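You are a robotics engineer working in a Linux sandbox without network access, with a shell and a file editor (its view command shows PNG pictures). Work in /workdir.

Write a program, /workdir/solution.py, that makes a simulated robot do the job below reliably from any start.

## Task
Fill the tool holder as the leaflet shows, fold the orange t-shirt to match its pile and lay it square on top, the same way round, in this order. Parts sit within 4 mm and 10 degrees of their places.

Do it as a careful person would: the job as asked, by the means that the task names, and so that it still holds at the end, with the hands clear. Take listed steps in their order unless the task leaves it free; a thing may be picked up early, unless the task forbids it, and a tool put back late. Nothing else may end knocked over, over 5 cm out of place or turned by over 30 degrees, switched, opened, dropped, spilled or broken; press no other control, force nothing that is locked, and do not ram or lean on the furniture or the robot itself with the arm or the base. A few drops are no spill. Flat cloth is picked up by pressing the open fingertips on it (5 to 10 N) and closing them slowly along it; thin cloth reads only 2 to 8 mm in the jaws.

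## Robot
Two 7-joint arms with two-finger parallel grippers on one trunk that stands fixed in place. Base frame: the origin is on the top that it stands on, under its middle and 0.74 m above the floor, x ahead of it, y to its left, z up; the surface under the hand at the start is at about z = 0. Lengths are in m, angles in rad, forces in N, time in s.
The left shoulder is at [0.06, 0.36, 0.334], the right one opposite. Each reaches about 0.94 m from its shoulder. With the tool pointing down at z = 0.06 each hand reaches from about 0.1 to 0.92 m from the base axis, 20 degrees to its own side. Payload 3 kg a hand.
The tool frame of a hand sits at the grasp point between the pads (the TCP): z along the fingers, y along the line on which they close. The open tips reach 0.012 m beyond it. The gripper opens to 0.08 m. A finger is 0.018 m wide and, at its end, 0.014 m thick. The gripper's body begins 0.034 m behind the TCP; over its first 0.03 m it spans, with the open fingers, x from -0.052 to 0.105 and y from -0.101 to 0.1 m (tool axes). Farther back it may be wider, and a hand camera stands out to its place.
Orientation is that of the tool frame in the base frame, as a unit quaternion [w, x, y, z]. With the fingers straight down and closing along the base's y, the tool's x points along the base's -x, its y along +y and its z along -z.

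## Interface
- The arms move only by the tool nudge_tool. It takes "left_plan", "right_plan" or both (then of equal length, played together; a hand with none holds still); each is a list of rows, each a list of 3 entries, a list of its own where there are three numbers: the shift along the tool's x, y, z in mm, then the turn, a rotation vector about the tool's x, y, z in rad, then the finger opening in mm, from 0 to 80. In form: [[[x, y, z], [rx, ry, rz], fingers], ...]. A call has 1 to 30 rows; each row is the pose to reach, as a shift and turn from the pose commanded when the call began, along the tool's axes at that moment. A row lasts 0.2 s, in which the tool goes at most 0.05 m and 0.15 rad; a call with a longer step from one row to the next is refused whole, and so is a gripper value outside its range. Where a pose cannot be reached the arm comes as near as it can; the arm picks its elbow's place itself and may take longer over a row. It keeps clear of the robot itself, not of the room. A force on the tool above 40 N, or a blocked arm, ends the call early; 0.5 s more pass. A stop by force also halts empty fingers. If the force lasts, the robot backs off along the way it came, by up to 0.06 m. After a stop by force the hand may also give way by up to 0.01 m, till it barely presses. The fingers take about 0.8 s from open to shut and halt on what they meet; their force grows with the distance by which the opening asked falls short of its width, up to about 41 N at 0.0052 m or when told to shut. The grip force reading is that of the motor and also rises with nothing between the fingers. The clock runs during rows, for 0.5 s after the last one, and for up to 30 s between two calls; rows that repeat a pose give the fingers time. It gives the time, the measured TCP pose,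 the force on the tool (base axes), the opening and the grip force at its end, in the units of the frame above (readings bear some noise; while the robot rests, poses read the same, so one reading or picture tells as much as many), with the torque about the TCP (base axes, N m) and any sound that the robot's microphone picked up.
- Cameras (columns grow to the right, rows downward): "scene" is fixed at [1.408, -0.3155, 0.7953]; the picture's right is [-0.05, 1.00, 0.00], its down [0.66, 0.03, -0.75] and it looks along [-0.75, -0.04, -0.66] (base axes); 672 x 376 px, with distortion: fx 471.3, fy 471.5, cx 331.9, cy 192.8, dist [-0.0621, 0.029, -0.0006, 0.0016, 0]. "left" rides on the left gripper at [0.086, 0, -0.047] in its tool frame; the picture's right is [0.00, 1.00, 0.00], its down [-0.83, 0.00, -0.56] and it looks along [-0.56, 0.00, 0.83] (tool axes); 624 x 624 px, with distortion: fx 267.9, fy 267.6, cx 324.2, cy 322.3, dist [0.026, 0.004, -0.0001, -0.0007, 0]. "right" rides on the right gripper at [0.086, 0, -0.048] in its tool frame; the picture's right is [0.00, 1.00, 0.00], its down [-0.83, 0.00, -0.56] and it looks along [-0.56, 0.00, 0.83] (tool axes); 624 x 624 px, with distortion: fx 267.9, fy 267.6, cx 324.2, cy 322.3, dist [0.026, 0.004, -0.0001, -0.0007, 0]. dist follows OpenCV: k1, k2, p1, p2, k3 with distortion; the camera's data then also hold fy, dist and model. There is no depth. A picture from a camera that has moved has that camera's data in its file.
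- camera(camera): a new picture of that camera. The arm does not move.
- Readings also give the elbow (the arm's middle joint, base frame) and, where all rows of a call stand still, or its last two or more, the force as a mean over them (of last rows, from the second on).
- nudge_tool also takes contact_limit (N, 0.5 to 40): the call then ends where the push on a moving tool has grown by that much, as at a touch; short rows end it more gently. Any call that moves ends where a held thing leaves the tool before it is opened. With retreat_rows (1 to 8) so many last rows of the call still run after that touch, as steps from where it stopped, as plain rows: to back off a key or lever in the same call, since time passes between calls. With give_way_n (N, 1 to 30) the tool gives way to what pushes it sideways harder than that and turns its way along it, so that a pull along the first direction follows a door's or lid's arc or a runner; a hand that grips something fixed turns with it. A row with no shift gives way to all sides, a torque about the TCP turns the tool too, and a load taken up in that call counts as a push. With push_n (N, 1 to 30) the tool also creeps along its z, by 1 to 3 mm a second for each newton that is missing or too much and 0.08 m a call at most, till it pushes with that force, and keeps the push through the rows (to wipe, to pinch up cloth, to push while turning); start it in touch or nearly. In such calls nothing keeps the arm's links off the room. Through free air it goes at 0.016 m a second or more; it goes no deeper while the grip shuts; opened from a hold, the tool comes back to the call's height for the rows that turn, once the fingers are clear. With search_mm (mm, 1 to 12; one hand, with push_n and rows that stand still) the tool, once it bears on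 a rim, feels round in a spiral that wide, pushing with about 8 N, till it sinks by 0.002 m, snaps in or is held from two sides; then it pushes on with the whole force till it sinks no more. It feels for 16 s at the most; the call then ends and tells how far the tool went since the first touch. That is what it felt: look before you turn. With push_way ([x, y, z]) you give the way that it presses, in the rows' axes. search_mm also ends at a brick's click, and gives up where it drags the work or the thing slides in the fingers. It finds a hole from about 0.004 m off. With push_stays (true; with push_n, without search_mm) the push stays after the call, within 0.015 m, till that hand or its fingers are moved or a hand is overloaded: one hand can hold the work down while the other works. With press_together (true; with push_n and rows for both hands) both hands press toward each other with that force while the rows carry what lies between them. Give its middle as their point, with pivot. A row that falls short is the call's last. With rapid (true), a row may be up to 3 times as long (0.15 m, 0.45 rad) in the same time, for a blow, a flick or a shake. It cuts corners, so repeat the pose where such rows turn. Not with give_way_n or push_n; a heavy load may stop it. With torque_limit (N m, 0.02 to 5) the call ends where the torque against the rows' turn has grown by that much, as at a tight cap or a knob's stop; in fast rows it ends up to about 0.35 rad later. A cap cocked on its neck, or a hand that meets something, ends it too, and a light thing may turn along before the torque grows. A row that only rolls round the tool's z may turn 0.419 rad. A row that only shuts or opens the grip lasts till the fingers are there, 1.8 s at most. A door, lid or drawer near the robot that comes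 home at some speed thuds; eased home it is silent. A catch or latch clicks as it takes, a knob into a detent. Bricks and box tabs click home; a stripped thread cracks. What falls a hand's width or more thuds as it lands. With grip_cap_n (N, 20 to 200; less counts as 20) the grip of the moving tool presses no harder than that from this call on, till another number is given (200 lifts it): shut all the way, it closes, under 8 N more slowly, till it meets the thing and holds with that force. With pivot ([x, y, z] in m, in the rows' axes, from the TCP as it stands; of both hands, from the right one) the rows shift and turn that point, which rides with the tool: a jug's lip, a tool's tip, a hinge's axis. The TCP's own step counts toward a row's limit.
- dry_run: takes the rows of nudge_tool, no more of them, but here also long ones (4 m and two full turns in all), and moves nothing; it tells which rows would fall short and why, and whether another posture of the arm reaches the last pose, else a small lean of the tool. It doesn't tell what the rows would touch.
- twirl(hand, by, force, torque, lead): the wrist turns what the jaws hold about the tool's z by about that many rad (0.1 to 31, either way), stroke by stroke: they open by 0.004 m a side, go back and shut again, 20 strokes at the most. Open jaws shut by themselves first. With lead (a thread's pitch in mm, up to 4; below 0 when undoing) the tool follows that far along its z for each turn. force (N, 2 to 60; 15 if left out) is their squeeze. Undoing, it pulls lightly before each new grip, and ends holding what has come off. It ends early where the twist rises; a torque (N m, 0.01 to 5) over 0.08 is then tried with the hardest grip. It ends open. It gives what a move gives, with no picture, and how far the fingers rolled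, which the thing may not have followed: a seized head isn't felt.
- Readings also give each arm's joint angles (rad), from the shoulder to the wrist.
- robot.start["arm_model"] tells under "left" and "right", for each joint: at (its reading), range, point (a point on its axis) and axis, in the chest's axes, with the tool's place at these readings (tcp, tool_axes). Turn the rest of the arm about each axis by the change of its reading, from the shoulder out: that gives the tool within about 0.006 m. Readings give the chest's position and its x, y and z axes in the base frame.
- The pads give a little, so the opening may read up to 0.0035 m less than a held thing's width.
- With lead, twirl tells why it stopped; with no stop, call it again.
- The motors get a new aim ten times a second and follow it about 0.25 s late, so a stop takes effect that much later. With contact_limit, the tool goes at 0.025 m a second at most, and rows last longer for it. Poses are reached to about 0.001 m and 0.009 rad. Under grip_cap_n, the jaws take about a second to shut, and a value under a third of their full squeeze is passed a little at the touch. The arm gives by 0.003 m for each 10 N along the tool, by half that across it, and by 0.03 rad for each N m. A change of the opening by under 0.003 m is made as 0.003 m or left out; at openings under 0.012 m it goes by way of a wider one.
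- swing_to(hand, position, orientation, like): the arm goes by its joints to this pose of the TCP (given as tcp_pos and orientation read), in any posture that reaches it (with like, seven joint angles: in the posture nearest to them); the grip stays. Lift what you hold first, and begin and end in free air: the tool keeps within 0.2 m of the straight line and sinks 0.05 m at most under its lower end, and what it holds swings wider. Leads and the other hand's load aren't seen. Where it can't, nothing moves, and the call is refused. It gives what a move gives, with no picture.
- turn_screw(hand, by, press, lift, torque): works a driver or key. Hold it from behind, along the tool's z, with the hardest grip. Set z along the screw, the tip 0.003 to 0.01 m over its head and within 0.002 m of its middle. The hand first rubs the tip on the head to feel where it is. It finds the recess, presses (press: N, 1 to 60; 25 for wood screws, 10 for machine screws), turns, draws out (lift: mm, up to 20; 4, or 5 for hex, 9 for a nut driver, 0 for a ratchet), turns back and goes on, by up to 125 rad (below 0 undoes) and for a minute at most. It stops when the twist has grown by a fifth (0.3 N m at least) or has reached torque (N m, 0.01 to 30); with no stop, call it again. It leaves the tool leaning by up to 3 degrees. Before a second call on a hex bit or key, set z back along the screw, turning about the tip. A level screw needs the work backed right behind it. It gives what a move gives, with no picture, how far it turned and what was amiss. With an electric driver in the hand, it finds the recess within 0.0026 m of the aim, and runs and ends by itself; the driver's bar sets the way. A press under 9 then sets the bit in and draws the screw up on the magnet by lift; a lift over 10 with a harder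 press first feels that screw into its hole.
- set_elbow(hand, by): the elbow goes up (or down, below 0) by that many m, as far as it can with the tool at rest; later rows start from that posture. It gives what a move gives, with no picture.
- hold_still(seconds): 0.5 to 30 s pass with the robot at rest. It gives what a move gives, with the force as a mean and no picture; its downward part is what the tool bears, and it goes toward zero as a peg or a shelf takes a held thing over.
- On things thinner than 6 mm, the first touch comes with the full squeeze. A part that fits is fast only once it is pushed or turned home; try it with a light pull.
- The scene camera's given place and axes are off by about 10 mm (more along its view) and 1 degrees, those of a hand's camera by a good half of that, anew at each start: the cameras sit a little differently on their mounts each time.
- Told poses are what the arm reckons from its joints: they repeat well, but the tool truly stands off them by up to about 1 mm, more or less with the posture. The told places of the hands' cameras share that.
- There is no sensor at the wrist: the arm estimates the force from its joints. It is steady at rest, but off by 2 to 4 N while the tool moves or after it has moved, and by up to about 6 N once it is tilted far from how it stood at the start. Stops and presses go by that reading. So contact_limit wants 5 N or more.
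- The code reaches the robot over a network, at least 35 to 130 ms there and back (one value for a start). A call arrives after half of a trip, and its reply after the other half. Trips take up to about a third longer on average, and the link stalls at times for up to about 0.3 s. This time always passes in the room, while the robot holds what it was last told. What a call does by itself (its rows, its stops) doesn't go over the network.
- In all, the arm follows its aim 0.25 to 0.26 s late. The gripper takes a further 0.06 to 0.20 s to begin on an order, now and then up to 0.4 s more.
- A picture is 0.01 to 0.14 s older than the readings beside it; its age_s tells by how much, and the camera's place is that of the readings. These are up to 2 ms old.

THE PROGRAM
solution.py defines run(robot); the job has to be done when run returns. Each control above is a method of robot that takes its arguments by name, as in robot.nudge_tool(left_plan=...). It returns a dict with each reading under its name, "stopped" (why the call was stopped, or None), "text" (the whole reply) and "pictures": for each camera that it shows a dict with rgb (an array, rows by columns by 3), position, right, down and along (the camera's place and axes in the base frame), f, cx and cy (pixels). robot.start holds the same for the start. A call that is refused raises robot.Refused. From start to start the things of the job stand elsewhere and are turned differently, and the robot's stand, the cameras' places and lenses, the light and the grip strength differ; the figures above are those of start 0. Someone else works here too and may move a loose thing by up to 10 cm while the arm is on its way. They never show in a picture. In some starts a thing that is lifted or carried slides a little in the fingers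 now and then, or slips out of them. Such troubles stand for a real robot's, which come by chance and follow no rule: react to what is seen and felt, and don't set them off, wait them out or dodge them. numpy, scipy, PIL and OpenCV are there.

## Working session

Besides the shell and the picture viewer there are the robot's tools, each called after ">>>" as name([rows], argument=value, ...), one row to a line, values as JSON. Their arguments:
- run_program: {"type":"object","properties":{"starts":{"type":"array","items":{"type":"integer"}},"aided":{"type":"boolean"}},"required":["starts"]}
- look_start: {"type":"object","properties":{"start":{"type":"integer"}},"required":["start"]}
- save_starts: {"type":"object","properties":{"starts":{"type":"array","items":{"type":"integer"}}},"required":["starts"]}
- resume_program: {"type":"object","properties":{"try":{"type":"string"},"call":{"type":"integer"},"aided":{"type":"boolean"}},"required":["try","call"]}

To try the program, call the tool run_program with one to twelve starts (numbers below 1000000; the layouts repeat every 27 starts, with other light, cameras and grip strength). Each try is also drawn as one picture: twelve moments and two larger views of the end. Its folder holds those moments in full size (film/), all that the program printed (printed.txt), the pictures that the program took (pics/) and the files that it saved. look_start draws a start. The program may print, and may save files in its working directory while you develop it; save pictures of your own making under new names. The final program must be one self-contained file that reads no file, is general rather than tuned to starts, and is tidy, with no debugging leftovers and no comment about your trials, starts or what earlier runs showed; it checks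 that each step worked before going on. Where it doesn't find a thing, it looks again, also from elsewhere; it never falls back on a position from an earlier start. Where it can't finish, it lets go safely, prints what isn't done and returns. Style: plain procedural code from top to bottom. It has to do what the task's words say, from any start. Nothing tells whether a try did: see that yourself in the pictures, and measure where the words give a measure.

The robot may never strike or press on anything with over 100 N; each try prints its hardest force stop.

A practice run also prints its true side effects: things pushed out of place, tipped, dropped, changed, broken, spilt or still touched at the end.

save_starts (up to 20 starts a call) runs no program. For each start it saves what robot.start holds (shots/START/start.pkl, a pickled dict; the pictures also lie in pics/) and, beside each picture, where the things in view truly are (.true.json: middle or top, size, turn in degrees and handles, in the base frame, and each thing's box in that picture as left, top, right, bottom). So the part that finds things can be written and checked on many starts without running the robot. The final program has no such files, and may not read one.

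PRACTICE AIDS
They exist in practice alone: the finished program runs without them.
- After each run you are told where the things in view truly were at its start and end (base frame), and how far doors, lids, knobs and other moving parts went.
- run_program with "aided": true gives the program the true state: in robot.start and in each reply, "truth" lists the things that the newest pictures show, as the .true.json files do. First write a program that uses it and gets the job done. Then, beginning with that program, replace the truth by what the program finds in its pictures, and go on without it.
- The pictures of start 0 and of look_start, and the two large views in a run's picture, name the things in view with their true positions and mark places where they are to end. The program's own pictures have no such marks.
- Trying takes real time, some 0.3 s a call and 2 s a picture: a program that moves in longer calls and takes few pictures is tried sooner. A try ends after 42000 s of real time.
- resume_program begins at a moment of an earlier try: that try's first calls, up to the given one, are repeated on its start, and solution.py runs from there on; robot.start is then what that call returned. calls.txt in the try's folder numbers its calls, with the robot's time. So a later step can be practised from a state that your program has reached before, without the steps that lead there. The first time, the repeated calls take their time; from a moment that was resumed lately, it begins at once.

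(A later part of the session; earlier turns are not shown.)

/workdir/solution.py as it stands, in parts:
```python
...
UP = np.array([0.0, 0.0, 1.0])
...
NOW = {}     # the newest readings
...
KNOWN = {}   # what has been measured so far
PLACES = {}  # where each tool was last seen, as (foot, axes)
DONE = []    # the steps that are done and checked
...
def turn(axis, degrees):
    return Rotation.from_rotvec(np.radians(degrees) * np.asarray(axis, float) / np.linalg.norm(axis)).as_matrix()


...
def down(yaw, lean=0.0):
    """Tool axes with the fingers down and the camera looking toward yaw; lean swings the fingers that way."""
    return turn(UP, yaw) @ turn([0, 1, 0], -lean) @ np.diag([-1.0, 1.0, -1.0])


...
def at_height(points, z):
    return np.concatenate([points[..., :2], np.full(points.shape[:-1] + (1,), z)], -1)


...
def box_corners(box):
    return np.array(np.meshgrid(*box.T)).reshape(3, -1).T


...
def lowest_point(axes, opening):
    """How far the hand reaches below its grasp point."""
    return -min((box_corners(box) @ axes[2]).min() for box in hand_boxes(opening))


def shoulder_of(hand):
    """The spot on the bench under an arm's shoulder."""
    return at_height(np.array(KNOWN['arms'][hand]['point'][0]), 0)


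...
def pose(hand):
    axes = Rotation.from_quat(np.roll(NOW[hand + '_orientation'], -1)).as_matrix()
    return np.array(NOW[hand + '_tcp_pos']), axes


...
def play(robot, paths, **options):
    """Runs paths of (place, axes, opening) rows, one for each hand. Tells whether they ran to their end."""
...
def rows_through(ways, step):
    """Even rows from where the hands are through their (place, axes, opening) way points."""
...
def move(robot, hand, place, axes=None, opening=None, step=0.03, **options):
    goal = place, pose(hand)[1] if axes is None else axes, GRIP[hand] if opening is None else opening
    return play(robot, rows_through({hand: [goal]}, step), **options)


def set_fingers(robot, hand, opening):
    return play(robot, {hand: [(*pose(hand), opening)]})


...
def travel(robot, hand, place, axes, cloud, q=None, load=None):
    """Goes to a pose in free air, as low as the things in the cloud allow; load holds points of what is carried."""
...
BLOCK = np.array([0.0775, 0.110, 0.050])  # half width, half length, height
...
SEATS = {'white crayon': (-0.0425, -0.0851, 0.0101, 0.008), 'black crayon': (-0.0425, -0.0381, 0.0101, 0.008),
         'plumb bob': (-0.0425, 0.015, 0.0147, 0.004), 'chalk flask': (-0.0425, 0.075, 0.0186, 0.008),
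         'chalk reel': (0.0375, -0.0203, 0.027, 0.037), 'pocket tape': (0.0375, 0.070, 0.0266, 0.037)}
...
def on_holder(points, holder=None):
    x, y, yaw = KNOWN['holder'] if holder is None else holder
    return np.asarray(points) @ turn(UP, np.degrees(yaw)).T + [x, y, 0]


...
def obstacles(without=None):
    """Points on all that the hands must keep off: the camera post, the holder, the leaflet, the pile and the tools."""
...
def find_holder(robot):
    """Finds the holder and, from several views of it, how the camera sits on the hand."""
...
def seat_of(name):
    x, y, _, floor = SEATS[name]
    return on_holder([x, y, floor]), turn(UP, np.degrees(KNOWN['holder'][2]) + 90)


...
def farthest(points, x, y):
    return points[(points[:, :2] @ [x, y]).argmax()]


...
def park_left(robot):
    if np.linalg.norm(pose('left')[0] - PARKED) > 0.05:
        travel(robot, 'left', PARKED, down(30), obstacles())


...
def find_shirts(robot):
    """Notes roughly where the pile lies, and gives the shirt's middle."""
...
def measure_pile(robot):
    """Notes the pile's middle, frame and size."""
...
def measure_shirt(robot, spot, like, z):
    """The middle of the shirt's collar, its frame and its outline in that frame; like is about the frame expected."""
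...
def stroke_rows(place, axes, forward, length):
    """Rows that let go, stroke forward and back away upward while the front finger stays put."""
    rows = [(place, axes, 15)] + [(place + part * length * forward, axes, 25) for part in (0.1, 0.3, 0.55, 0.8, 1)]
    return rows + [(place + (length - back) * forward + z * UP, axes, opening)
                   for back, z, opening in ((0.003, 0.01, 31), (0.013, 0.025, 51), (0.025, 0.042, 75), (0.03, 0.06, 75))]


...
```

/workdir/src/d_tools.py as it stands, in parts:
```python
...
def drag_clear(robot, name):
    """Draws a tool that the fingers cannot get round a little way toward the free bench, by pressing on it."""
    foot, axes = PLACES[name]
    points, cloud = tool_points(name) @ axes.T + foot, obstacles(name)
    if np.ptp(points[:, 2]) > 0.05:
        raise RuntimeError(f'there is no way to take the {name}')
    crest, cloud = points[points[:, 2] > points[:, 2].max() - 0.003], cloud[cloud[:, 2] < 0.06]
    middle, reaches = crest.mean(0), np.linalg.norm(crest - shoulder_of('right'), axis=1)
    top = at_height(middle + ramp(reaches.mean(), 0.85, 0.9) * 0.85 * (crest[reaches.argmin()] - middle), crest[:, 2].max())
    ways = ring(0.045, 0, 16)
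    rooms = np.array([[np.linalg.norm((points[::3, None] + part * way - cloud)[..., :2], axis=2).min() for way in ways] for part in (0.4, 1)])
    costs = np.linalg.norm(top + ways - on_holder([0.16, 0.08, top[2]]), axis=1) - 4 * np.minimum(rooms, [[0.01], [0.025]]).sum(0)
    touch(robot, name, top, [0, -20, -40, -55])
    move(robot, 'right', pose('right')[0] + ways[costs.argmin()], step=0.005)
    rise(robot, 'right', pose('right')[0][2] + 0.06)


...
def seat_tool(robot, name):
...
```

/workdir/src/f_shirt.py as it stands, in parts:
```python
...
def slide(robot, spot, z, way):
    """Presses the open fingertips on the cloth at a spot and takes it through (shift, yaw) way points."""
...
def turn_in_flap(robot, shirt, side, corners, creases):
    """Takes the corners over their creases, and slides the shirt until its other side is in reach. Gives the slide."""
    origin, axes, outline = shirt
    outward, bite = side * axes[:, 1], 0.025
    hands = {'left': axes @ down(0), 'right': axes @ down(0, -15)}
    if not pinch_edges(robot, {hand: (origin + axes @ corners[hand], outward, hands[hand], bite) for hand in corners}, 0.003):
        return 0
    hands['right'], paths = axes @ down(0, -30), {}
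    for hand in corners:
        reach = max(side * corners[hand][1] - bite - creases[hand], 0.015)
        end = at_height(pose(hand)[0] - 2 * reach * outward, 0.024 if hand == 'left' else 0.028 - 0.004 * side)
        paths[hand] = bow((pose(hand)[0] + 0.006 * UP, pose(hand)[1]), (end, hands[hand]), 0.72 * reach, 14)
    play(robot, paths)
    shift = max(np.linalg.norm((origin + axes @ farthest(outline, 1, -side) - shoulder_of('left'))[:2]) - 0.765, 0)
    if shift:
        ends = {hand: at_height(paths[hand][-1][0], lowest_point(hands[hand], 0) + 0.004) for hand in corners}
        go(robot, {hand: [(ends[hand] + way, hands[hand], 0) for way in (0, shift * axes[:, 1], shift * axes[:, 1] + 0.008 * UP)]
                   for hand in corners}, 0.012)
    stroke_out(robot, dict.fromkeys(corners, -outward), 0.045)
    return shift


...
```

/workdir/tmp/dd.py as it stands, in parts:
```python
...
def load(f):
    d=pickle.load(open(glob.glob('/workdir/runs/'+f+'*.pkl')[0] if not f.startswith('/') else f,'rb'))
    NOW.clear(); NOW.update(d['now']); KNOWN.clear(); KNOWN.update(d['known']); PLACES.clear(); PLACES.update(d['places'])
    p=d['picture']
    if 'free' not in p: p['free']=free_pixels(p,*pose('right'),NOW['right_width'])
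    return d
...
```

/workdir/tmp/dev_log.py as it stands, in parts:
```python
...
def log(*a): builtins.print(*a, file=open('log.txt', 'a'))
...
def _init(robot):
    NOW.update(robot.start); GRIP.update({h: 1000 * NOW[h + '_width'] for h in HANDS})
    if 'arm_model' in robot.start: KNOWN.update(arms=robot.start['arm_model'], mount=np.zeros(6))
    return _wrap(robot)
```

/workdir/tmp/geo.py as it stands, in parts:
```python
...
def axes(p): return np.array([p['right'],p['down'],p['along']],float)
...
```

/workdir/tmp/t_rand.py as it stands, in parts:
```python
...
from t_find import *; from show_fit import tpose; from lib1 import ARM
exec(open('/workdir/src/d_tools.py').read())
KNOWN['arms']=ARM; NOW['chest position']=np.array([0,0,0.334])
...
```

```bash
cd /workdir; python3 - <<'E'
s=open('src/d_tools.py').read()
s=s.replace("""    move(robot, 'right', pose('right')[0] + ways[costs.argmin()], step=0.005)
""","""    place, hand = pose('right')
    rows = rows_through({'right': [(place, hand, 0)] * 4 + [(place + ways[costs.argmin()], hand, 0)]}, 0.005)
    play(robot, rows, push_n=10, push_way=(-UP @ hand).tolist())
""")
open('src/d_tools.py','w').write(s)
s=open('src/f_shirt.py').read()
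old="""    shift = max(np.linalg.norm((origin + axes @ farthest(outline, 1, -side) - shoulder_of('left'))[:2]) - 0.765, 0)
"""
new="""    to_hem = np.linalg.norm((origin + axes @ farthest(outline, 1, -side) - shoulder_of('left'))[:2])
    to_holder = ((origin + axes @ farthest(outline, 0, -side) - on_holder(box_corners(np.array([-BLOCK, BLOCK])))) @ axes[:, 1]).min()
    shift = max(to_hem - 0.765, 0.12 - to_holder, 0)
"""
assert old in s
s=s.replace(old,new)
s=s.replace("and slides the shirt until its other side is in reach. Gives the slide.","and slides the shirt until its other side is free to take. Gives the slide.")
open('src/f_shirt.py','w').write(s)
E
cat > tmp/dev_probe.py <<'E'

def run(robot):
    log(robot.start['clock'], robot.start['stopped'])
    robot = _init(robot)
    log({k: v for k, v in NOW.items() if k not in ('pictures', 'text', 'truth')})
    if NOW['clock'] < 200:
        d = pickle.load(open('/workdir/runs/062_start74/04_look_round.pkl', 'rb'))
        KNOWN.update(d['known']); DONE[:] = list(SEATS)[:2]; PLACES.update({n: seat_of(n) for n in DONE})
        seat_tool(robot, 'plumb bob')
    else:
        for c in ('left', 'right', 'scene'): robot.camera(camera=c)
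E
cat src/[a-z]_*.py tmp/dev_log.py tmp/dev_probe.py > solution.py; grep -n "open('/workdir" tmp/dev_cloth.py | head -3; sed -n '/^def _last_state/,$p' tmp/dev_cloth.py
```

```text
def _last_state(run, tag=None):
    import glob
    return '/workdir/runs/%s/state_%s.pkl' % (run, tag) if tag else sorted(glob.glob('/workdir/runs/%s/*_look_round.pkl' % run))[-1]
def _steps(robot, first):
    "runs the shirt's steps from a state on"
    shirt = KNOWN.get('_shirt')
    def keep(tag): KNOWN['_shirt'] = shirt; _keep(tag)
    if first < 'a':
        spot = find_shirts(robot); measure_pile(robot); shirt = measure_shirt(robot, spot, None, 0.003); keep('a')
    if first < 'b': shirt = fold_side(robot, shirt, 1); keep('b')
    if first < 'c': shirt = fold_side(robot, shirt, -1); keep('c')
    if first < 'd': shirt = draw_from_base(robot, shirt); keep('d')
    if first < 'e': shirt = fold_collar(robot, shirt); keep('e')
    if first < 'f': shirt = turn_round(robot, shirt); keep('f')
    if first < 'g': shirt = draw_onto_pile(robot, shirt); keep('g')
    try: check_on_pile(robot, shirt)
    except RuntimeError as e: print('FAILED', e)
```

>>> resume_program(try="061_start74", call=97, aided=true)

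```text
start 74: the program ran to its end; ended at 257 s after 58 calls; force stops 0; side effects: none; picture: runs/063_start74/film.png
truly, at the start (base frame, m): chalk reel middle [0.899, -0.338, 0.016], turned 124.0 degrees; pocket tape middle [0.83, -0.418, 0.015], turned 136.0 degrees; plumb bob middle [0.756, -0.33, 0.013], turned 136.0 degrees; white crayon middle [0.718, -0.298, 0.009], turned 142.0 degrees; black crayon middle [0.655, -0.277, 0.009], turned 142.0 degrees; chalk flask middle [0.872, -0.481, 0.051], turned 133.0 degrees; orange t-shirt middle [0.418, -0.19, 0.002], its own corners (two of the hem, then the upper outer ends) [[0.473, 0.122, 0.002], [0.73, -0.136, 0.003], [0.522, -0.474, 0.003], [0.134, -0.086, 0.003]], the middle of its top edge [0.259, -0.349, 0.002], 100% lying open; tool holder leaflet middle [0.537, -0.767, 0.133], turned 140.0 degrees
truly, at the end (base frame, m): chalk reel middle [0.899, -0.338, 0.016], turned 124.0 degrees; pocket tape middle [0.83, -0.418, 0.015], turned 136.0 degrees; plumb bob middle [0.667, -0.512, 0.049], turned 0.0 degrees; white crayon middle [0.739, -0.583, 0.064], turned 7.0 degrees; black crayon middle [0.706, -0.551, 0.064], turned -3.0 degrees; chalk flask middle [0.872, -0.481, 0.051], turned 133.0 degrees; orange t-shirt middle [0.418, -0.19, 0.002], its own corners (two of the hem, then the upper outer ends) [[0.473, 0.122, 0.002], [0.73, -0.136, 0.003], [0.522, -0.474, 0.003], [0.134, -0.086, 0.003]], the middle of its top edge [0.259, -0.349, 0.002], 100% lying open; tool holder leaflet middle [0.537, -0.767, 0.133], turned 140.0 degrees; folded orange t-shirt middle [0.202, 0.133, 0.031], turned 127.0 degrees; folded orange t-shirt middle [0.202, 0.137, 0.01], turned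 125.0 degrees
```

>>> resume_program(try="061_start64", call=221)

```text
start 64: the program ran to its end; ended at 351 s after 3 calls; force stops 1, the hardest at 42 N; side effects: crew tee is still touched; picture: runs/064_start64/film.png
truly, at the start (base frame, m): chalk reel middle [0.861, -0.289, 0.016], turned 144.0 degrees; pocket tape middle [0.837, -0.404, 0.015], turned 118.0 degrees; plumb bob middle [0.75, -0.335, 0.013], turned 138.0 degrees; white crayon middle [0.744, -0.264, 0.009], turned 130.0 degrees; black crayon middle [0.652, -0.271, 0.009], turned 155.0 degrees; chalk flask middle [0.866, -0.541, 0.051], turned 138.0 degrees; orange t-shirt middle [0.418, -0.19, 0.002], its own corners (two of the hem, then the upper outer ends) [[0.473, 0.122, 0.002], [0.73, -0.136, 0.003], [0.522, -0.474, 0.003], [0.134, -0.086, 0.003]], the middle of its top edge [0.26, -0.349, 0.002], 100% lying open; tool holder leaflet middle [0.452, -0.74, 0.133], turned 141.0 degrees
truly, at the end (base frame, m): chalk reel middle [0.765, -0.497, 0.053], turned 135.0 degrees; pocket tape middle [0.685, -0.417, 0.052], turned 8.0 degrees; plumb bob middle [0.669, -0.513, 0.048], turned 1.0 degrees; white crayon middle [0.739, -0.584, 0.064], turned -19.0 degrees; black crayon middle [0.705, -0.55, 0.064], turned -2.0 degrees; chalk flask middle [0.626, -0.471, 0.059], turned 162.0 degrees; orange t-shirt middle [0.417, -0.187, 0.002], its own corners (two of the hem, then the upper outer ends) [[0.48, 0.115, 0.004], [0.728, -0.128, 0.002], [0.524, -0.469, 0.002], [0.145, -0.089, 0.013]], the middle of its top edge [0.26, -0.346, 0.002], 100% lying open; folded orange t-shirt middle [0.17, 0.148, 0.031], turned 144.0 degrees; folded orange t-shirt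 middle [0.177, 0.141, 0.01], turned 141.0 degrees
```

>>> resume_program(try="061_start64", call=266)

```text
start 64: the program ran to its end; ended at 428 s after 3 calls; force stops 2, the hardest at 51 N; side effects: crew tee is still touched; picture: runs/065_start64/film.png
truly, at the start (base frame, m): chalk reel middle [0.861, -0.289, 0.016], turned 144.0 degrees; pocket tape middle [0.837, -0.404, 0.015], turned 118.0 degrees; plumb bob middle [0.75, -0.335, 0.013], turned 138.0 degrees; white crayon middle [0.744, -0.264, 0.009], turned 130.0 degrees; black crayon middle [0.652, -0.271, 0.009], turned 155.0 degrees; chalk flask middle [0.866, -0.541, 0.051], turned 138.0 degrees; orange t-shirt middle [0.418, -0.19, 0.002], its own corners (two of the hem, then the upper outer ends) [[0.473, 0.122, 0.002], [0.73, -0.136, 0.003], [0.522, -0.474, 0.003], [0.134, -0.086, 0.003]], the middle of its top edge [0.26, -0.349, 0.002], 100% lying open; tool holder leaflet middle [0.452, -0.74, 0.133], turned 141.0 degrees
truly, at the end (base frame, m): chalk reel middle [0.765, -0.497, 0.053], turned 135.0 degrees; pocket tape middle [0.685, -0.417, 0.052], turned 8.0 degrees; plumb bob middle [0.669, -0.513, 0.048], turned 1.0 degrees; white crayon middle [0.739, -0.584, 0.064], turned -19.0 degrees; black crayon middle [0.705, -0.55, 0.064], turned -2.0 degrees; chalk flask middle [0.626, -0.471, 0.059], turned 162.0 degrees; orange t-shirt middle [0.426, -0.097, 0.005], its own corners (two of the hem, then the upper outer ends) [[0.588, 0.104, 0.005], [0.624, 0.063, 0.009], [0.304, -0.151, 0.021], [0.368, -0.219, 0.012]], the middle of its top edge [0.271, -0.25, 0.003], 53% lying open; folded orange t-shirt middle [0.17, 0.148, 0.031], turned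 144.0 degrees; folded orange t-shirt middle [0.177, 0.141, 0.01], turned 141.0 degrees
```

```bash
cd /workdir; cut -c1-230 runs/063_start74/log.txt | head -42; for r in 064 065; do echo; cut -c1-1200 runs/${r}_start64/log.txt; done; python3 - <<'E'
import cv2,numpy as np,glob
ims=[]
for r in ('064','065'):
    ims.append(np.hstack([cv2.imread(sorted(glob.glob(f'runs/{r}_start64/pics/*_{c}.png'))[-1]) for c in ('left','right')]))
cv2.imwrite('tmp/o.png',np.vstack(ims))
E
```

```text
168.9 None
{'stopped': None, 'clock': 168.9, 'left_tcp_pos': [0.4503, 0.3004, 0.2999], 'left_orientation': [0.0, 0.0, 1.0, 0.0], 'left_contact_force': [0.0, -0.3, -0.7], 'left_torque': [0.2, 0.07, 0.18], 'left_width': 0.0799, 'left_gripper_f
1 169.7 seat_tool:929>look_round:899>set_fingers:215 | r [0.6802, -0.4199, 0.2497] F[1.0, -0.2, -0.7] w0.0799
2 170.6 seat_tool:929>look_round:901>travel:259>swing:226 | r [0.6802, -0.4199, 0.2497] F[0.9, -0.2, -0.7] w0.0799
3 171.4 seat_tool:929>look_round:901>travel:259>move:211 | r [0.6802, -0.4199, 0.2497] F[0.9, -0.2, -0.8] w0.0799
4 PHOTO 0 look_round plumb bob
5 175.2 seat_tool:933>drag_clear:875>touch:848>set_fingers:215 | r [0.6795, -0.42, 0.2503] F[0.5, 1.0, 0.8] w0.0
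6 177.2 seat_tool:933>drag_clear:875>touch:849>travel:259>swing:226 | r [0.793, -0.374, 0.0897] F[0.8, 0.2, 2.8] w0.0
7 178.1 seat_tool:933>drag_clear:875>touch:849>travel:259>move:211 | r [0.794, -0.3744, 0.0645] F[0.2, 0.9, 0.5] w0.0
8 181.1 seat_tool:933>drag_clear:875>touch:851>move:211 | r [0.7932, -0.3744, 0.038] F[0.9, 0.3, 1.0] w0.0
      touch stopped in row 12 (right hand): the force on the tool changed by as much as was asked; the commanded pose now lies on the row's line, as far along as the tool g
9 184.5 seat_tool:933>drag_clear:878 | r [0.7789, -0.3339, 0.0377] F[0.7, -1.6, 8.9] w0.0
10 185.7 seat_tool:933>drag_clear:879>rise:220>move:211 | r [0.776, -0.3327, 0.0911] F[1.7, 1.8, -0.9] w0.0
11 187.3 seat_tool:939>look_round:899>set_fingers:215 | r [0.7761, -0.3327, 0.0913] F[1.8, 1.7, -0.8] w0.0794
12 189.4 seat_tool:939>look_round:901>travel:259>swing:226 | r [0.6795, -0.4199, 0.2506] F[2.1, 1.0, -0.4] w0.0794
13 190.2 seat_tool:939>look_round:901>travel:259>move:211 | r [0.6804, -0.4199, 0.2496] F[1.7, 1.2, -0.8] w0.0794
14 PHOTO 1 look_round plumb bob
15 195.8 seat_tool:934>try_seating:914>pick_up:774>travel:259>swing:226 | r [0.7428, -0.3162, 0.1393] F[0.6, -0.3, 0.8] w0.0794
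16 198.8 seat_tool:934>try_seating:914>pick_up:774>travel:259>swing:226 | r [0.7957, -0.3221, 0.0748] F[0.7, 0.0, 0.4] w0.0794
17 199.6 seat_tool:934>try_seating:914>pick_up:774>travel:259>move:211 | r [0.7945, -0.3224, 0.0749] F[0.9, -0.1, 0.8] w0.0794
18 200.8 seat_tool:934>try_seating:914>pick_up:776>set_fingers:215 | r [0.7945, -0.3224, 0.0748] F[0.9, -0.1, 0.8] w0.0406
19 PHOTO 2 pick_up plumb bob
20 202.2 seat_tool:934>try_seating:914>pick_up:781>move:211 | r [0.7942, -0.321, 0.0605] F[0.0, 1.2, 2.5] w0.0406
21 204.6 seat_tool:934>try_seating:914>pick_up:782>move:211 | r [0.794, -0.3228, 0.0154] F[0.3, 0.8, 1.7] w0.0406
22 205.4 seat_tool:934>try_seating:914>pick_up:782>settle:754>move:211 | r [0.7939, -0.323, 0.0153] F[0.3, 0.8, 1.6] w0.0406
23 206.2 seat_tool:934>try_seating:914>pick_up:782>settle:754>move:211 | r [0.7936, -0.3219, 0.0143] F[0.4, 0.5, 1.5] w0.0406
24 207.0 seat_tool:934>try_seating:914>pick_up:782>settle:754>move:211 | r [0.7945, -0.3218, 0.0143] F[-0.3, 0.4, 1.7] w0.0406
25 208.2 seat_tool:934>try_seating:914>pick_up:783>set_fingers:215 | r [0.7945, -0.3221, 0.0143] F[-1.1, -0.6, 2.2] w0.0286
26 209.3 seat_tool:934>try_seating:914>pick_up:785>move:211 | r [0.7944, -0.3229, 0.0449] F[0.9, 0.0, -4.5] w0.0286
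27 211.2 seat_tool:934>try_seating:917>insert:825>carry:795>travel:259>rise:220>move:211 | r [0.794, -0.3218, 0.1797] F[0.5, 0.0, -4.0] w0.0286
28 213.8 seat_tool:934>try_seating:917>insert:825>carry:795>travel:259>swing:226 | r [0.7332, -0.3781, 0.1262] F[-0.3, 3.1, -3.3] w0.0286
29 216.4 seat_tool:934>try_seating:917>insert:825>carry:795>travel:259>swing:226 | r [0.6687, -0.5105, 0.1798] F[-1.9, 0.7, -3.7] w0.0286
30 217.4 seat_tool:934>try_seating:917>insert:825>carry:795>travel:259>move:211 | r [0.6688, -0.5109, 0.1302] F[-2.0, 1.2, -2.8] w0.0286
31 218.3 seat_tool:934>try_seating:917>insert:825>carry:795>settle:754>move:211 | r [0.6684, -0.511, 0.1294] F[-2.0, 0.1, -3.0] w0.0286
32 219.1 seat_tool:934>try_seating:917>insert:825>carry:795>settle:754>move:211 | r [0.6691, -0.5103, 0.1291] F[-1.5, 1.8, -3.8] w0.0286
33 219.9 seat_tool:934>try_seating:917>insert:825>carry:795>settle:754>move:211 | r [0.6691, -0.5117, 0.1297] F[-1.9, 3.2, -3.4] w0.0286
34 222.2 seat_tool:934>try_seating:917>insert:829>lower_into_hole:802>move:211 | r [0.6683, -0.5103, 0.0932] F[-2.0, 0.8, -2.6] w0.0286
35 223.5 seat_tool:934>try_seating:920>let_go:766>set_fingers:215 | r [0.6682, -0.5105, 0.0932] F[-2.8, 1.1, -0.4] w0.0336
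36 224.5 seat_tool:934>try_seating:920>let_go:767>set_fingers:215 | r [0.6682, -0.5105, 0.0931] F[-2.8, 1.0, -0.3] w0.0406
37 225.7 seat_tool:934>try_seating:920>let_go:768>rise:220>move:211 | r [0.6683, -0.5102, 0.1636] F[-0.8, 0.0, 0.3] w0.0406
38 226.8 seat_tool:936>straighten:889>travel:259>rise:220>move:211 | r [0.6679, -0.5105, 0.2103] F[-1.4, 0.7, -1.4] w0.0406
39 229.4 seat_tool:936>straighten:889>travel:259>swing:226 | r [0.6682, -0.5135, 0.2099] F[1.1, 1.5, -0.5] w0.0406

351.0 stopped in row 14 (left hand): the force on the tool passed its limit at 42 N (the readings are from after the stop); the commanded pose is now the measured one
{'stopped': 'stopped in row 14 (left hand): the force on the tool passed its limit at 42 N (the readings are from after the stop); the commanded pose is now the measured one', 'clock': 351.0, 'left_tcp_pos': [0.4699, 0.0985, 0.014], 'left_orientation': [0.014, -0.386, 0.922, -0.032], 'left_contact_force': [0.0, 0.5, 4.0], 'left_torque': [0.02, 0.37, -0.07], 'left_width': 0.0124, 'left_gripper_force': 0.1, 'left_joint angles': [0.564, 0.496, 0.009, 2.433, 0.056, 0.143, 1.311], 'left_elbow': [0.2482, 0.2401, 0.573], 'right_tcp_pos': [0.152, -0.0805, 0.0163], 'right_orientation': [-0.103, -0.384, 0.914, -0.08], 'right_contact_force': [0.1, -0.2, 2.1], 'right_torque': [-0.02, 0.23, -0.07], 'right_width': 0.0124, 'right_gripper_force': 0.5, 'right_joint angles': [1.136, 0.26, 0.098, 2.833, 0.065, 0.309, 0.374], 'right_elbow': [0.12, -0.2109, 0.6179], "left joints allow a turn about the tool's z of": [5.934, -1.571], "right joints allow a turn about the tool's z of": [2.443, -4.887], 'chest position': [0.0001, 0.0001, 0.3339], 'chest axes': [[1.0, 0.0, 0.0], [0.0, 1.0, 0.0], [0.0, 0.0, 1.0]], 'stops so far': '1, the hardest at 42 N', 'stopped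 in row 14 (left hand)': 'the force on the too

427.7 stopped in row 13 (right hand): the force on the tool passed its limit at 51 N (the readings are from after the stop); the commanded pose is now the measured one
{'stopped': 'stopped in row 13 (right hand): the force on the tool passed its limit at 51 N (the readings are from after the stop); the commanded pose is now the measured one', 'clock': 427.7, 'left_tcp_pos': [0.2256, -0.1763, 0.0171], 'left_orientation': [0.125, 0.38, 0.916, -0.009], 'left_contact_force': [0.8, 1.3, 2.4], 'left_torque': [-0.18, 0.36, -0.14], 'left_width': 0.0201, 'left_gripper_force': 0.2, 'left_joint angles': [1.401, 0.606, -0.152, 2.208, -0.539, 0.185, 1.019], 'left_elbow': [0.1142, 0.1191, 0.547], 'right_tcp_pos': [0.3467, -0.2989, 0.0173], 'right_orientation': [-0.08, 0.919, -0.374, -0.096], 'right_contact_force': [-1.0, -0.6, 3.0], 'right_torque': [0.27, -0.22, -0.08], 'right_width': 0.0186, 'right_gripper_force': 0.4, 'right_joint angles': [0.286, 0.264, 0.019, 2.82, 1.168, 0.262, -3.224], 'right_elbow': [0.215, -0.3129, 0.6179], "left joints allow a turn about the tool's z of": [5.061, -1.92], "right joints allow a turn about the tool's z of": [5.411, -2.094], 'chest position': [0.0001, 0.0001, 0.3339], 'chest axes': [[1.0, 0.0, 0.0001], [0.0, 1.0, -0.0001], [-0.0001, 0.0001, 1.0]], 'stops so far': '2, the hardest at 51 N', 'stopped in row 13 (right hand)':
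```

View /workdir/tmp/o.png

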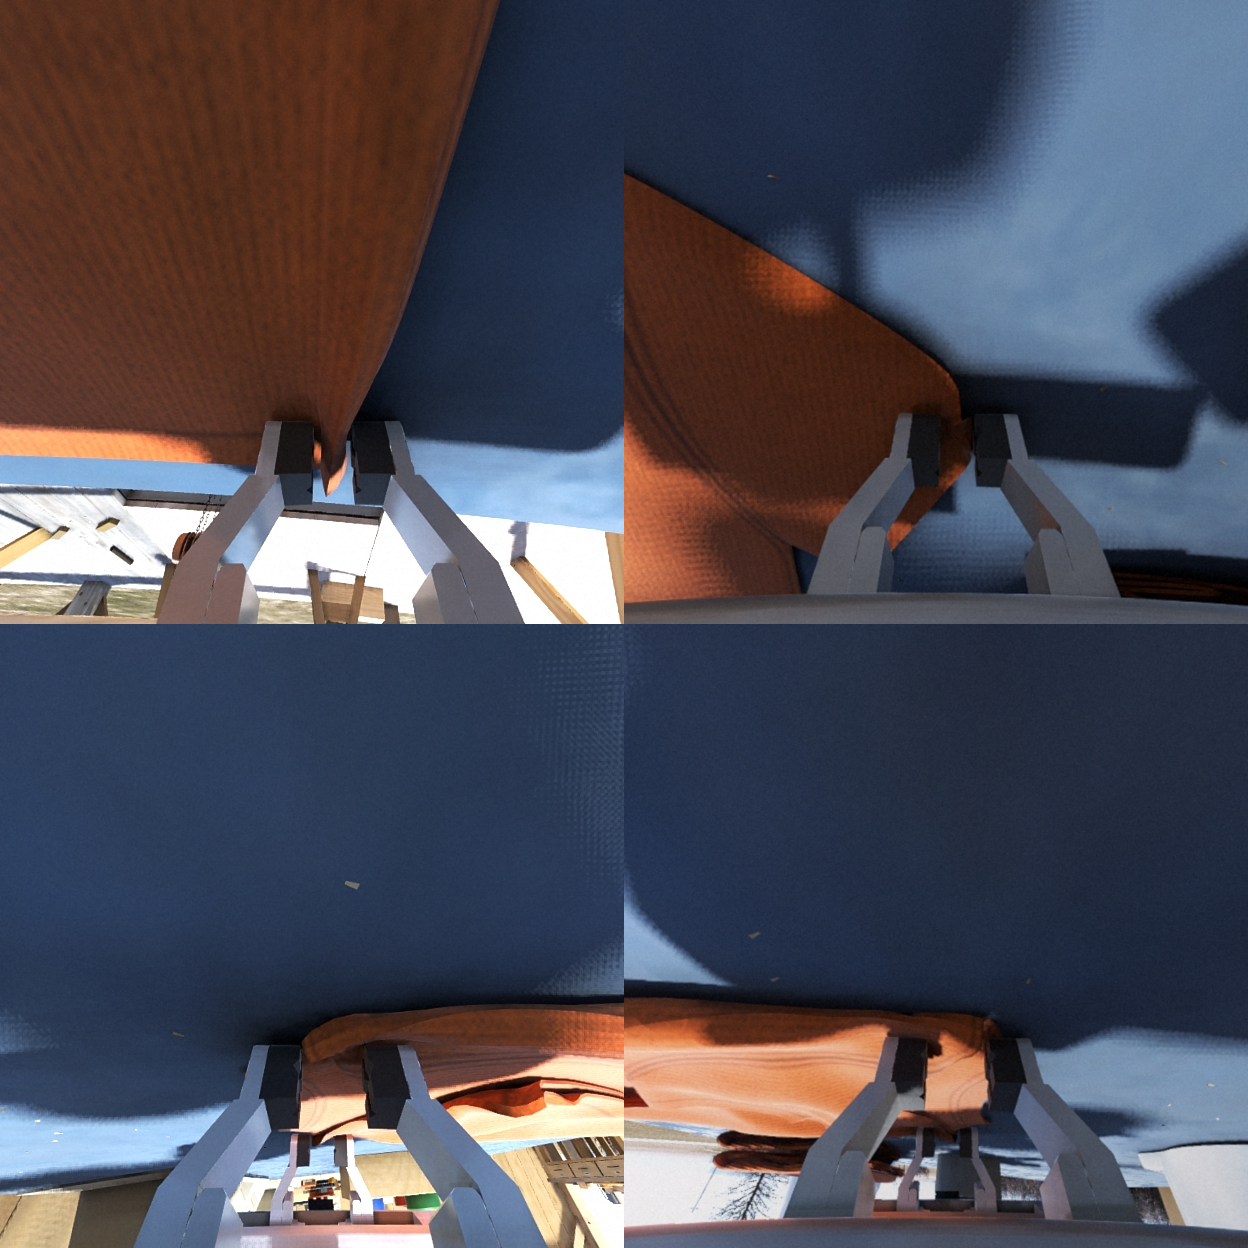

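```bash
cd /workdir; cat > tmp/dev_pinch.py <<'E'

def _rows(point, outward, axes, bite, thickness, depth, count):
    slope, opening = thickness / (bite + 0.015), bite + 0.012
    tilt, rows = turn(np.cross(UP, outward), np.degrees(slope)), []
    for width in np.linspace(opening, 0, count):
        z = lowest_point(axes, 0) + max(thickness, slope * (width + 0.014)) - depth
        rows.append((at_height(point - bite * outward, z) + tilt @ outward * width / 2, tilt @ axes, 1000 * width))
    return [(rows[0][0] + z * UP, *rows[0][1:]) for z in (0.05, 0.028, 0.014, 0.008, 0.005, 0.003, 0.0015, 0)], rows + rows[-1:] * 2

def run(robot):
    robot = _init(robot)
    move(robot, 'left', np.array([0.45, 0.3, 0.3]))
    find_holder(robot)
    spot = find_shirts(robot); measure_pile(robot)
    origin, axes, outline = measure_shirt(robot, spot, None, 0.003)
    seed = int(abs(KNOWN['mount'][0]) * 1e6)
    jobs = []
    for x in (0.47, 0.41, 0.35, 0.29):
        jobs.append(('left', [x, outline[abs(outline[:, 0] - x) < 0.005, 1].max(), 0], axes[:, 1], axes @ down(0)))
    for y in (0.11, 0.05, -0.01, -0.07):
        jobs.append(('left', [outline[abs(outline[:, 1] - y) < 0.005, 0].max(), y, 0], axes[:, 0], axes @ down(-90)))
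    for y in (0.2, 0.14, 0.08, -0.08, -0.14):
        jobs.append(('right', [outline[abs(outline[:, 1] - y) < 0.005, 0].min(), y, 0], -axes[:, 0], axes @ down(90)))
    for x in (0.47, 0.41, 0.35, 0.29):
        jobs.append(('right', [x, outline[abs(outline[:, 0] - x) < 0.005, 1].min(), 0], -axes[:, 1], axes @ down(0)))
    for k, (hand, point, outward, frame) in enumerate(jobs):
        if hand == 'left' and k == 0: travel(robot, 'right', np.array([0.45, -0.4, 0.3]), down(0), obstacles())
        if hand == 'right': park_left(robot)
        depth, count, push = [(0.0025, 9, 0), (0.0015, 9, 0), (0.0025, 13, 0), (0.0035, 9, 0)][(k + seed) % 4]
        down_rows, shut = _rows(origin + axes @ point, outward, frame, 0.025, 0.003, depth, count)
        set_fingers(robot, hand, down_rows[0][2])
        travel(robot, hand, *down_rows[0][:2], obstacles())
        f0 = np.array(NOW[hand + '_contact_force'])
        play(robot, {hand: down_rows})
        f1 = np.array(NOW[hand + '_contact_force']) - f0
        stops = []
        for limit in (10, 20, None):
            ok = play(robot, {hand: shut}, **({'contact_limit': limit} if limit else {}))
            if ok: break
            stops.append((limit, NOW['stopped'][:18], NOW[hand + '_width']))
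            shut = [r for r in shut if r[2] < 1000 * NOW[hand + '_width'] - 2] or shut[-2:]
        log('PINCH', hand, k, depth, count, 'pre', f1, 'end', np.array(NOW[hand + '_contact_force']) - f0, 'w', NOW[hand + '_width'], 'stops', stops)
        move(robot, hand, pose(hand)[0] + 0.007 * UP)
        play(robot, {hand: stroke_rows(*pose(hand), outward, 0.03)})
E
cat src/[a-z]_*.py tmp/dev_log.py tmp/dev_pinch.py > solution.py
```

```text
(no output)
```

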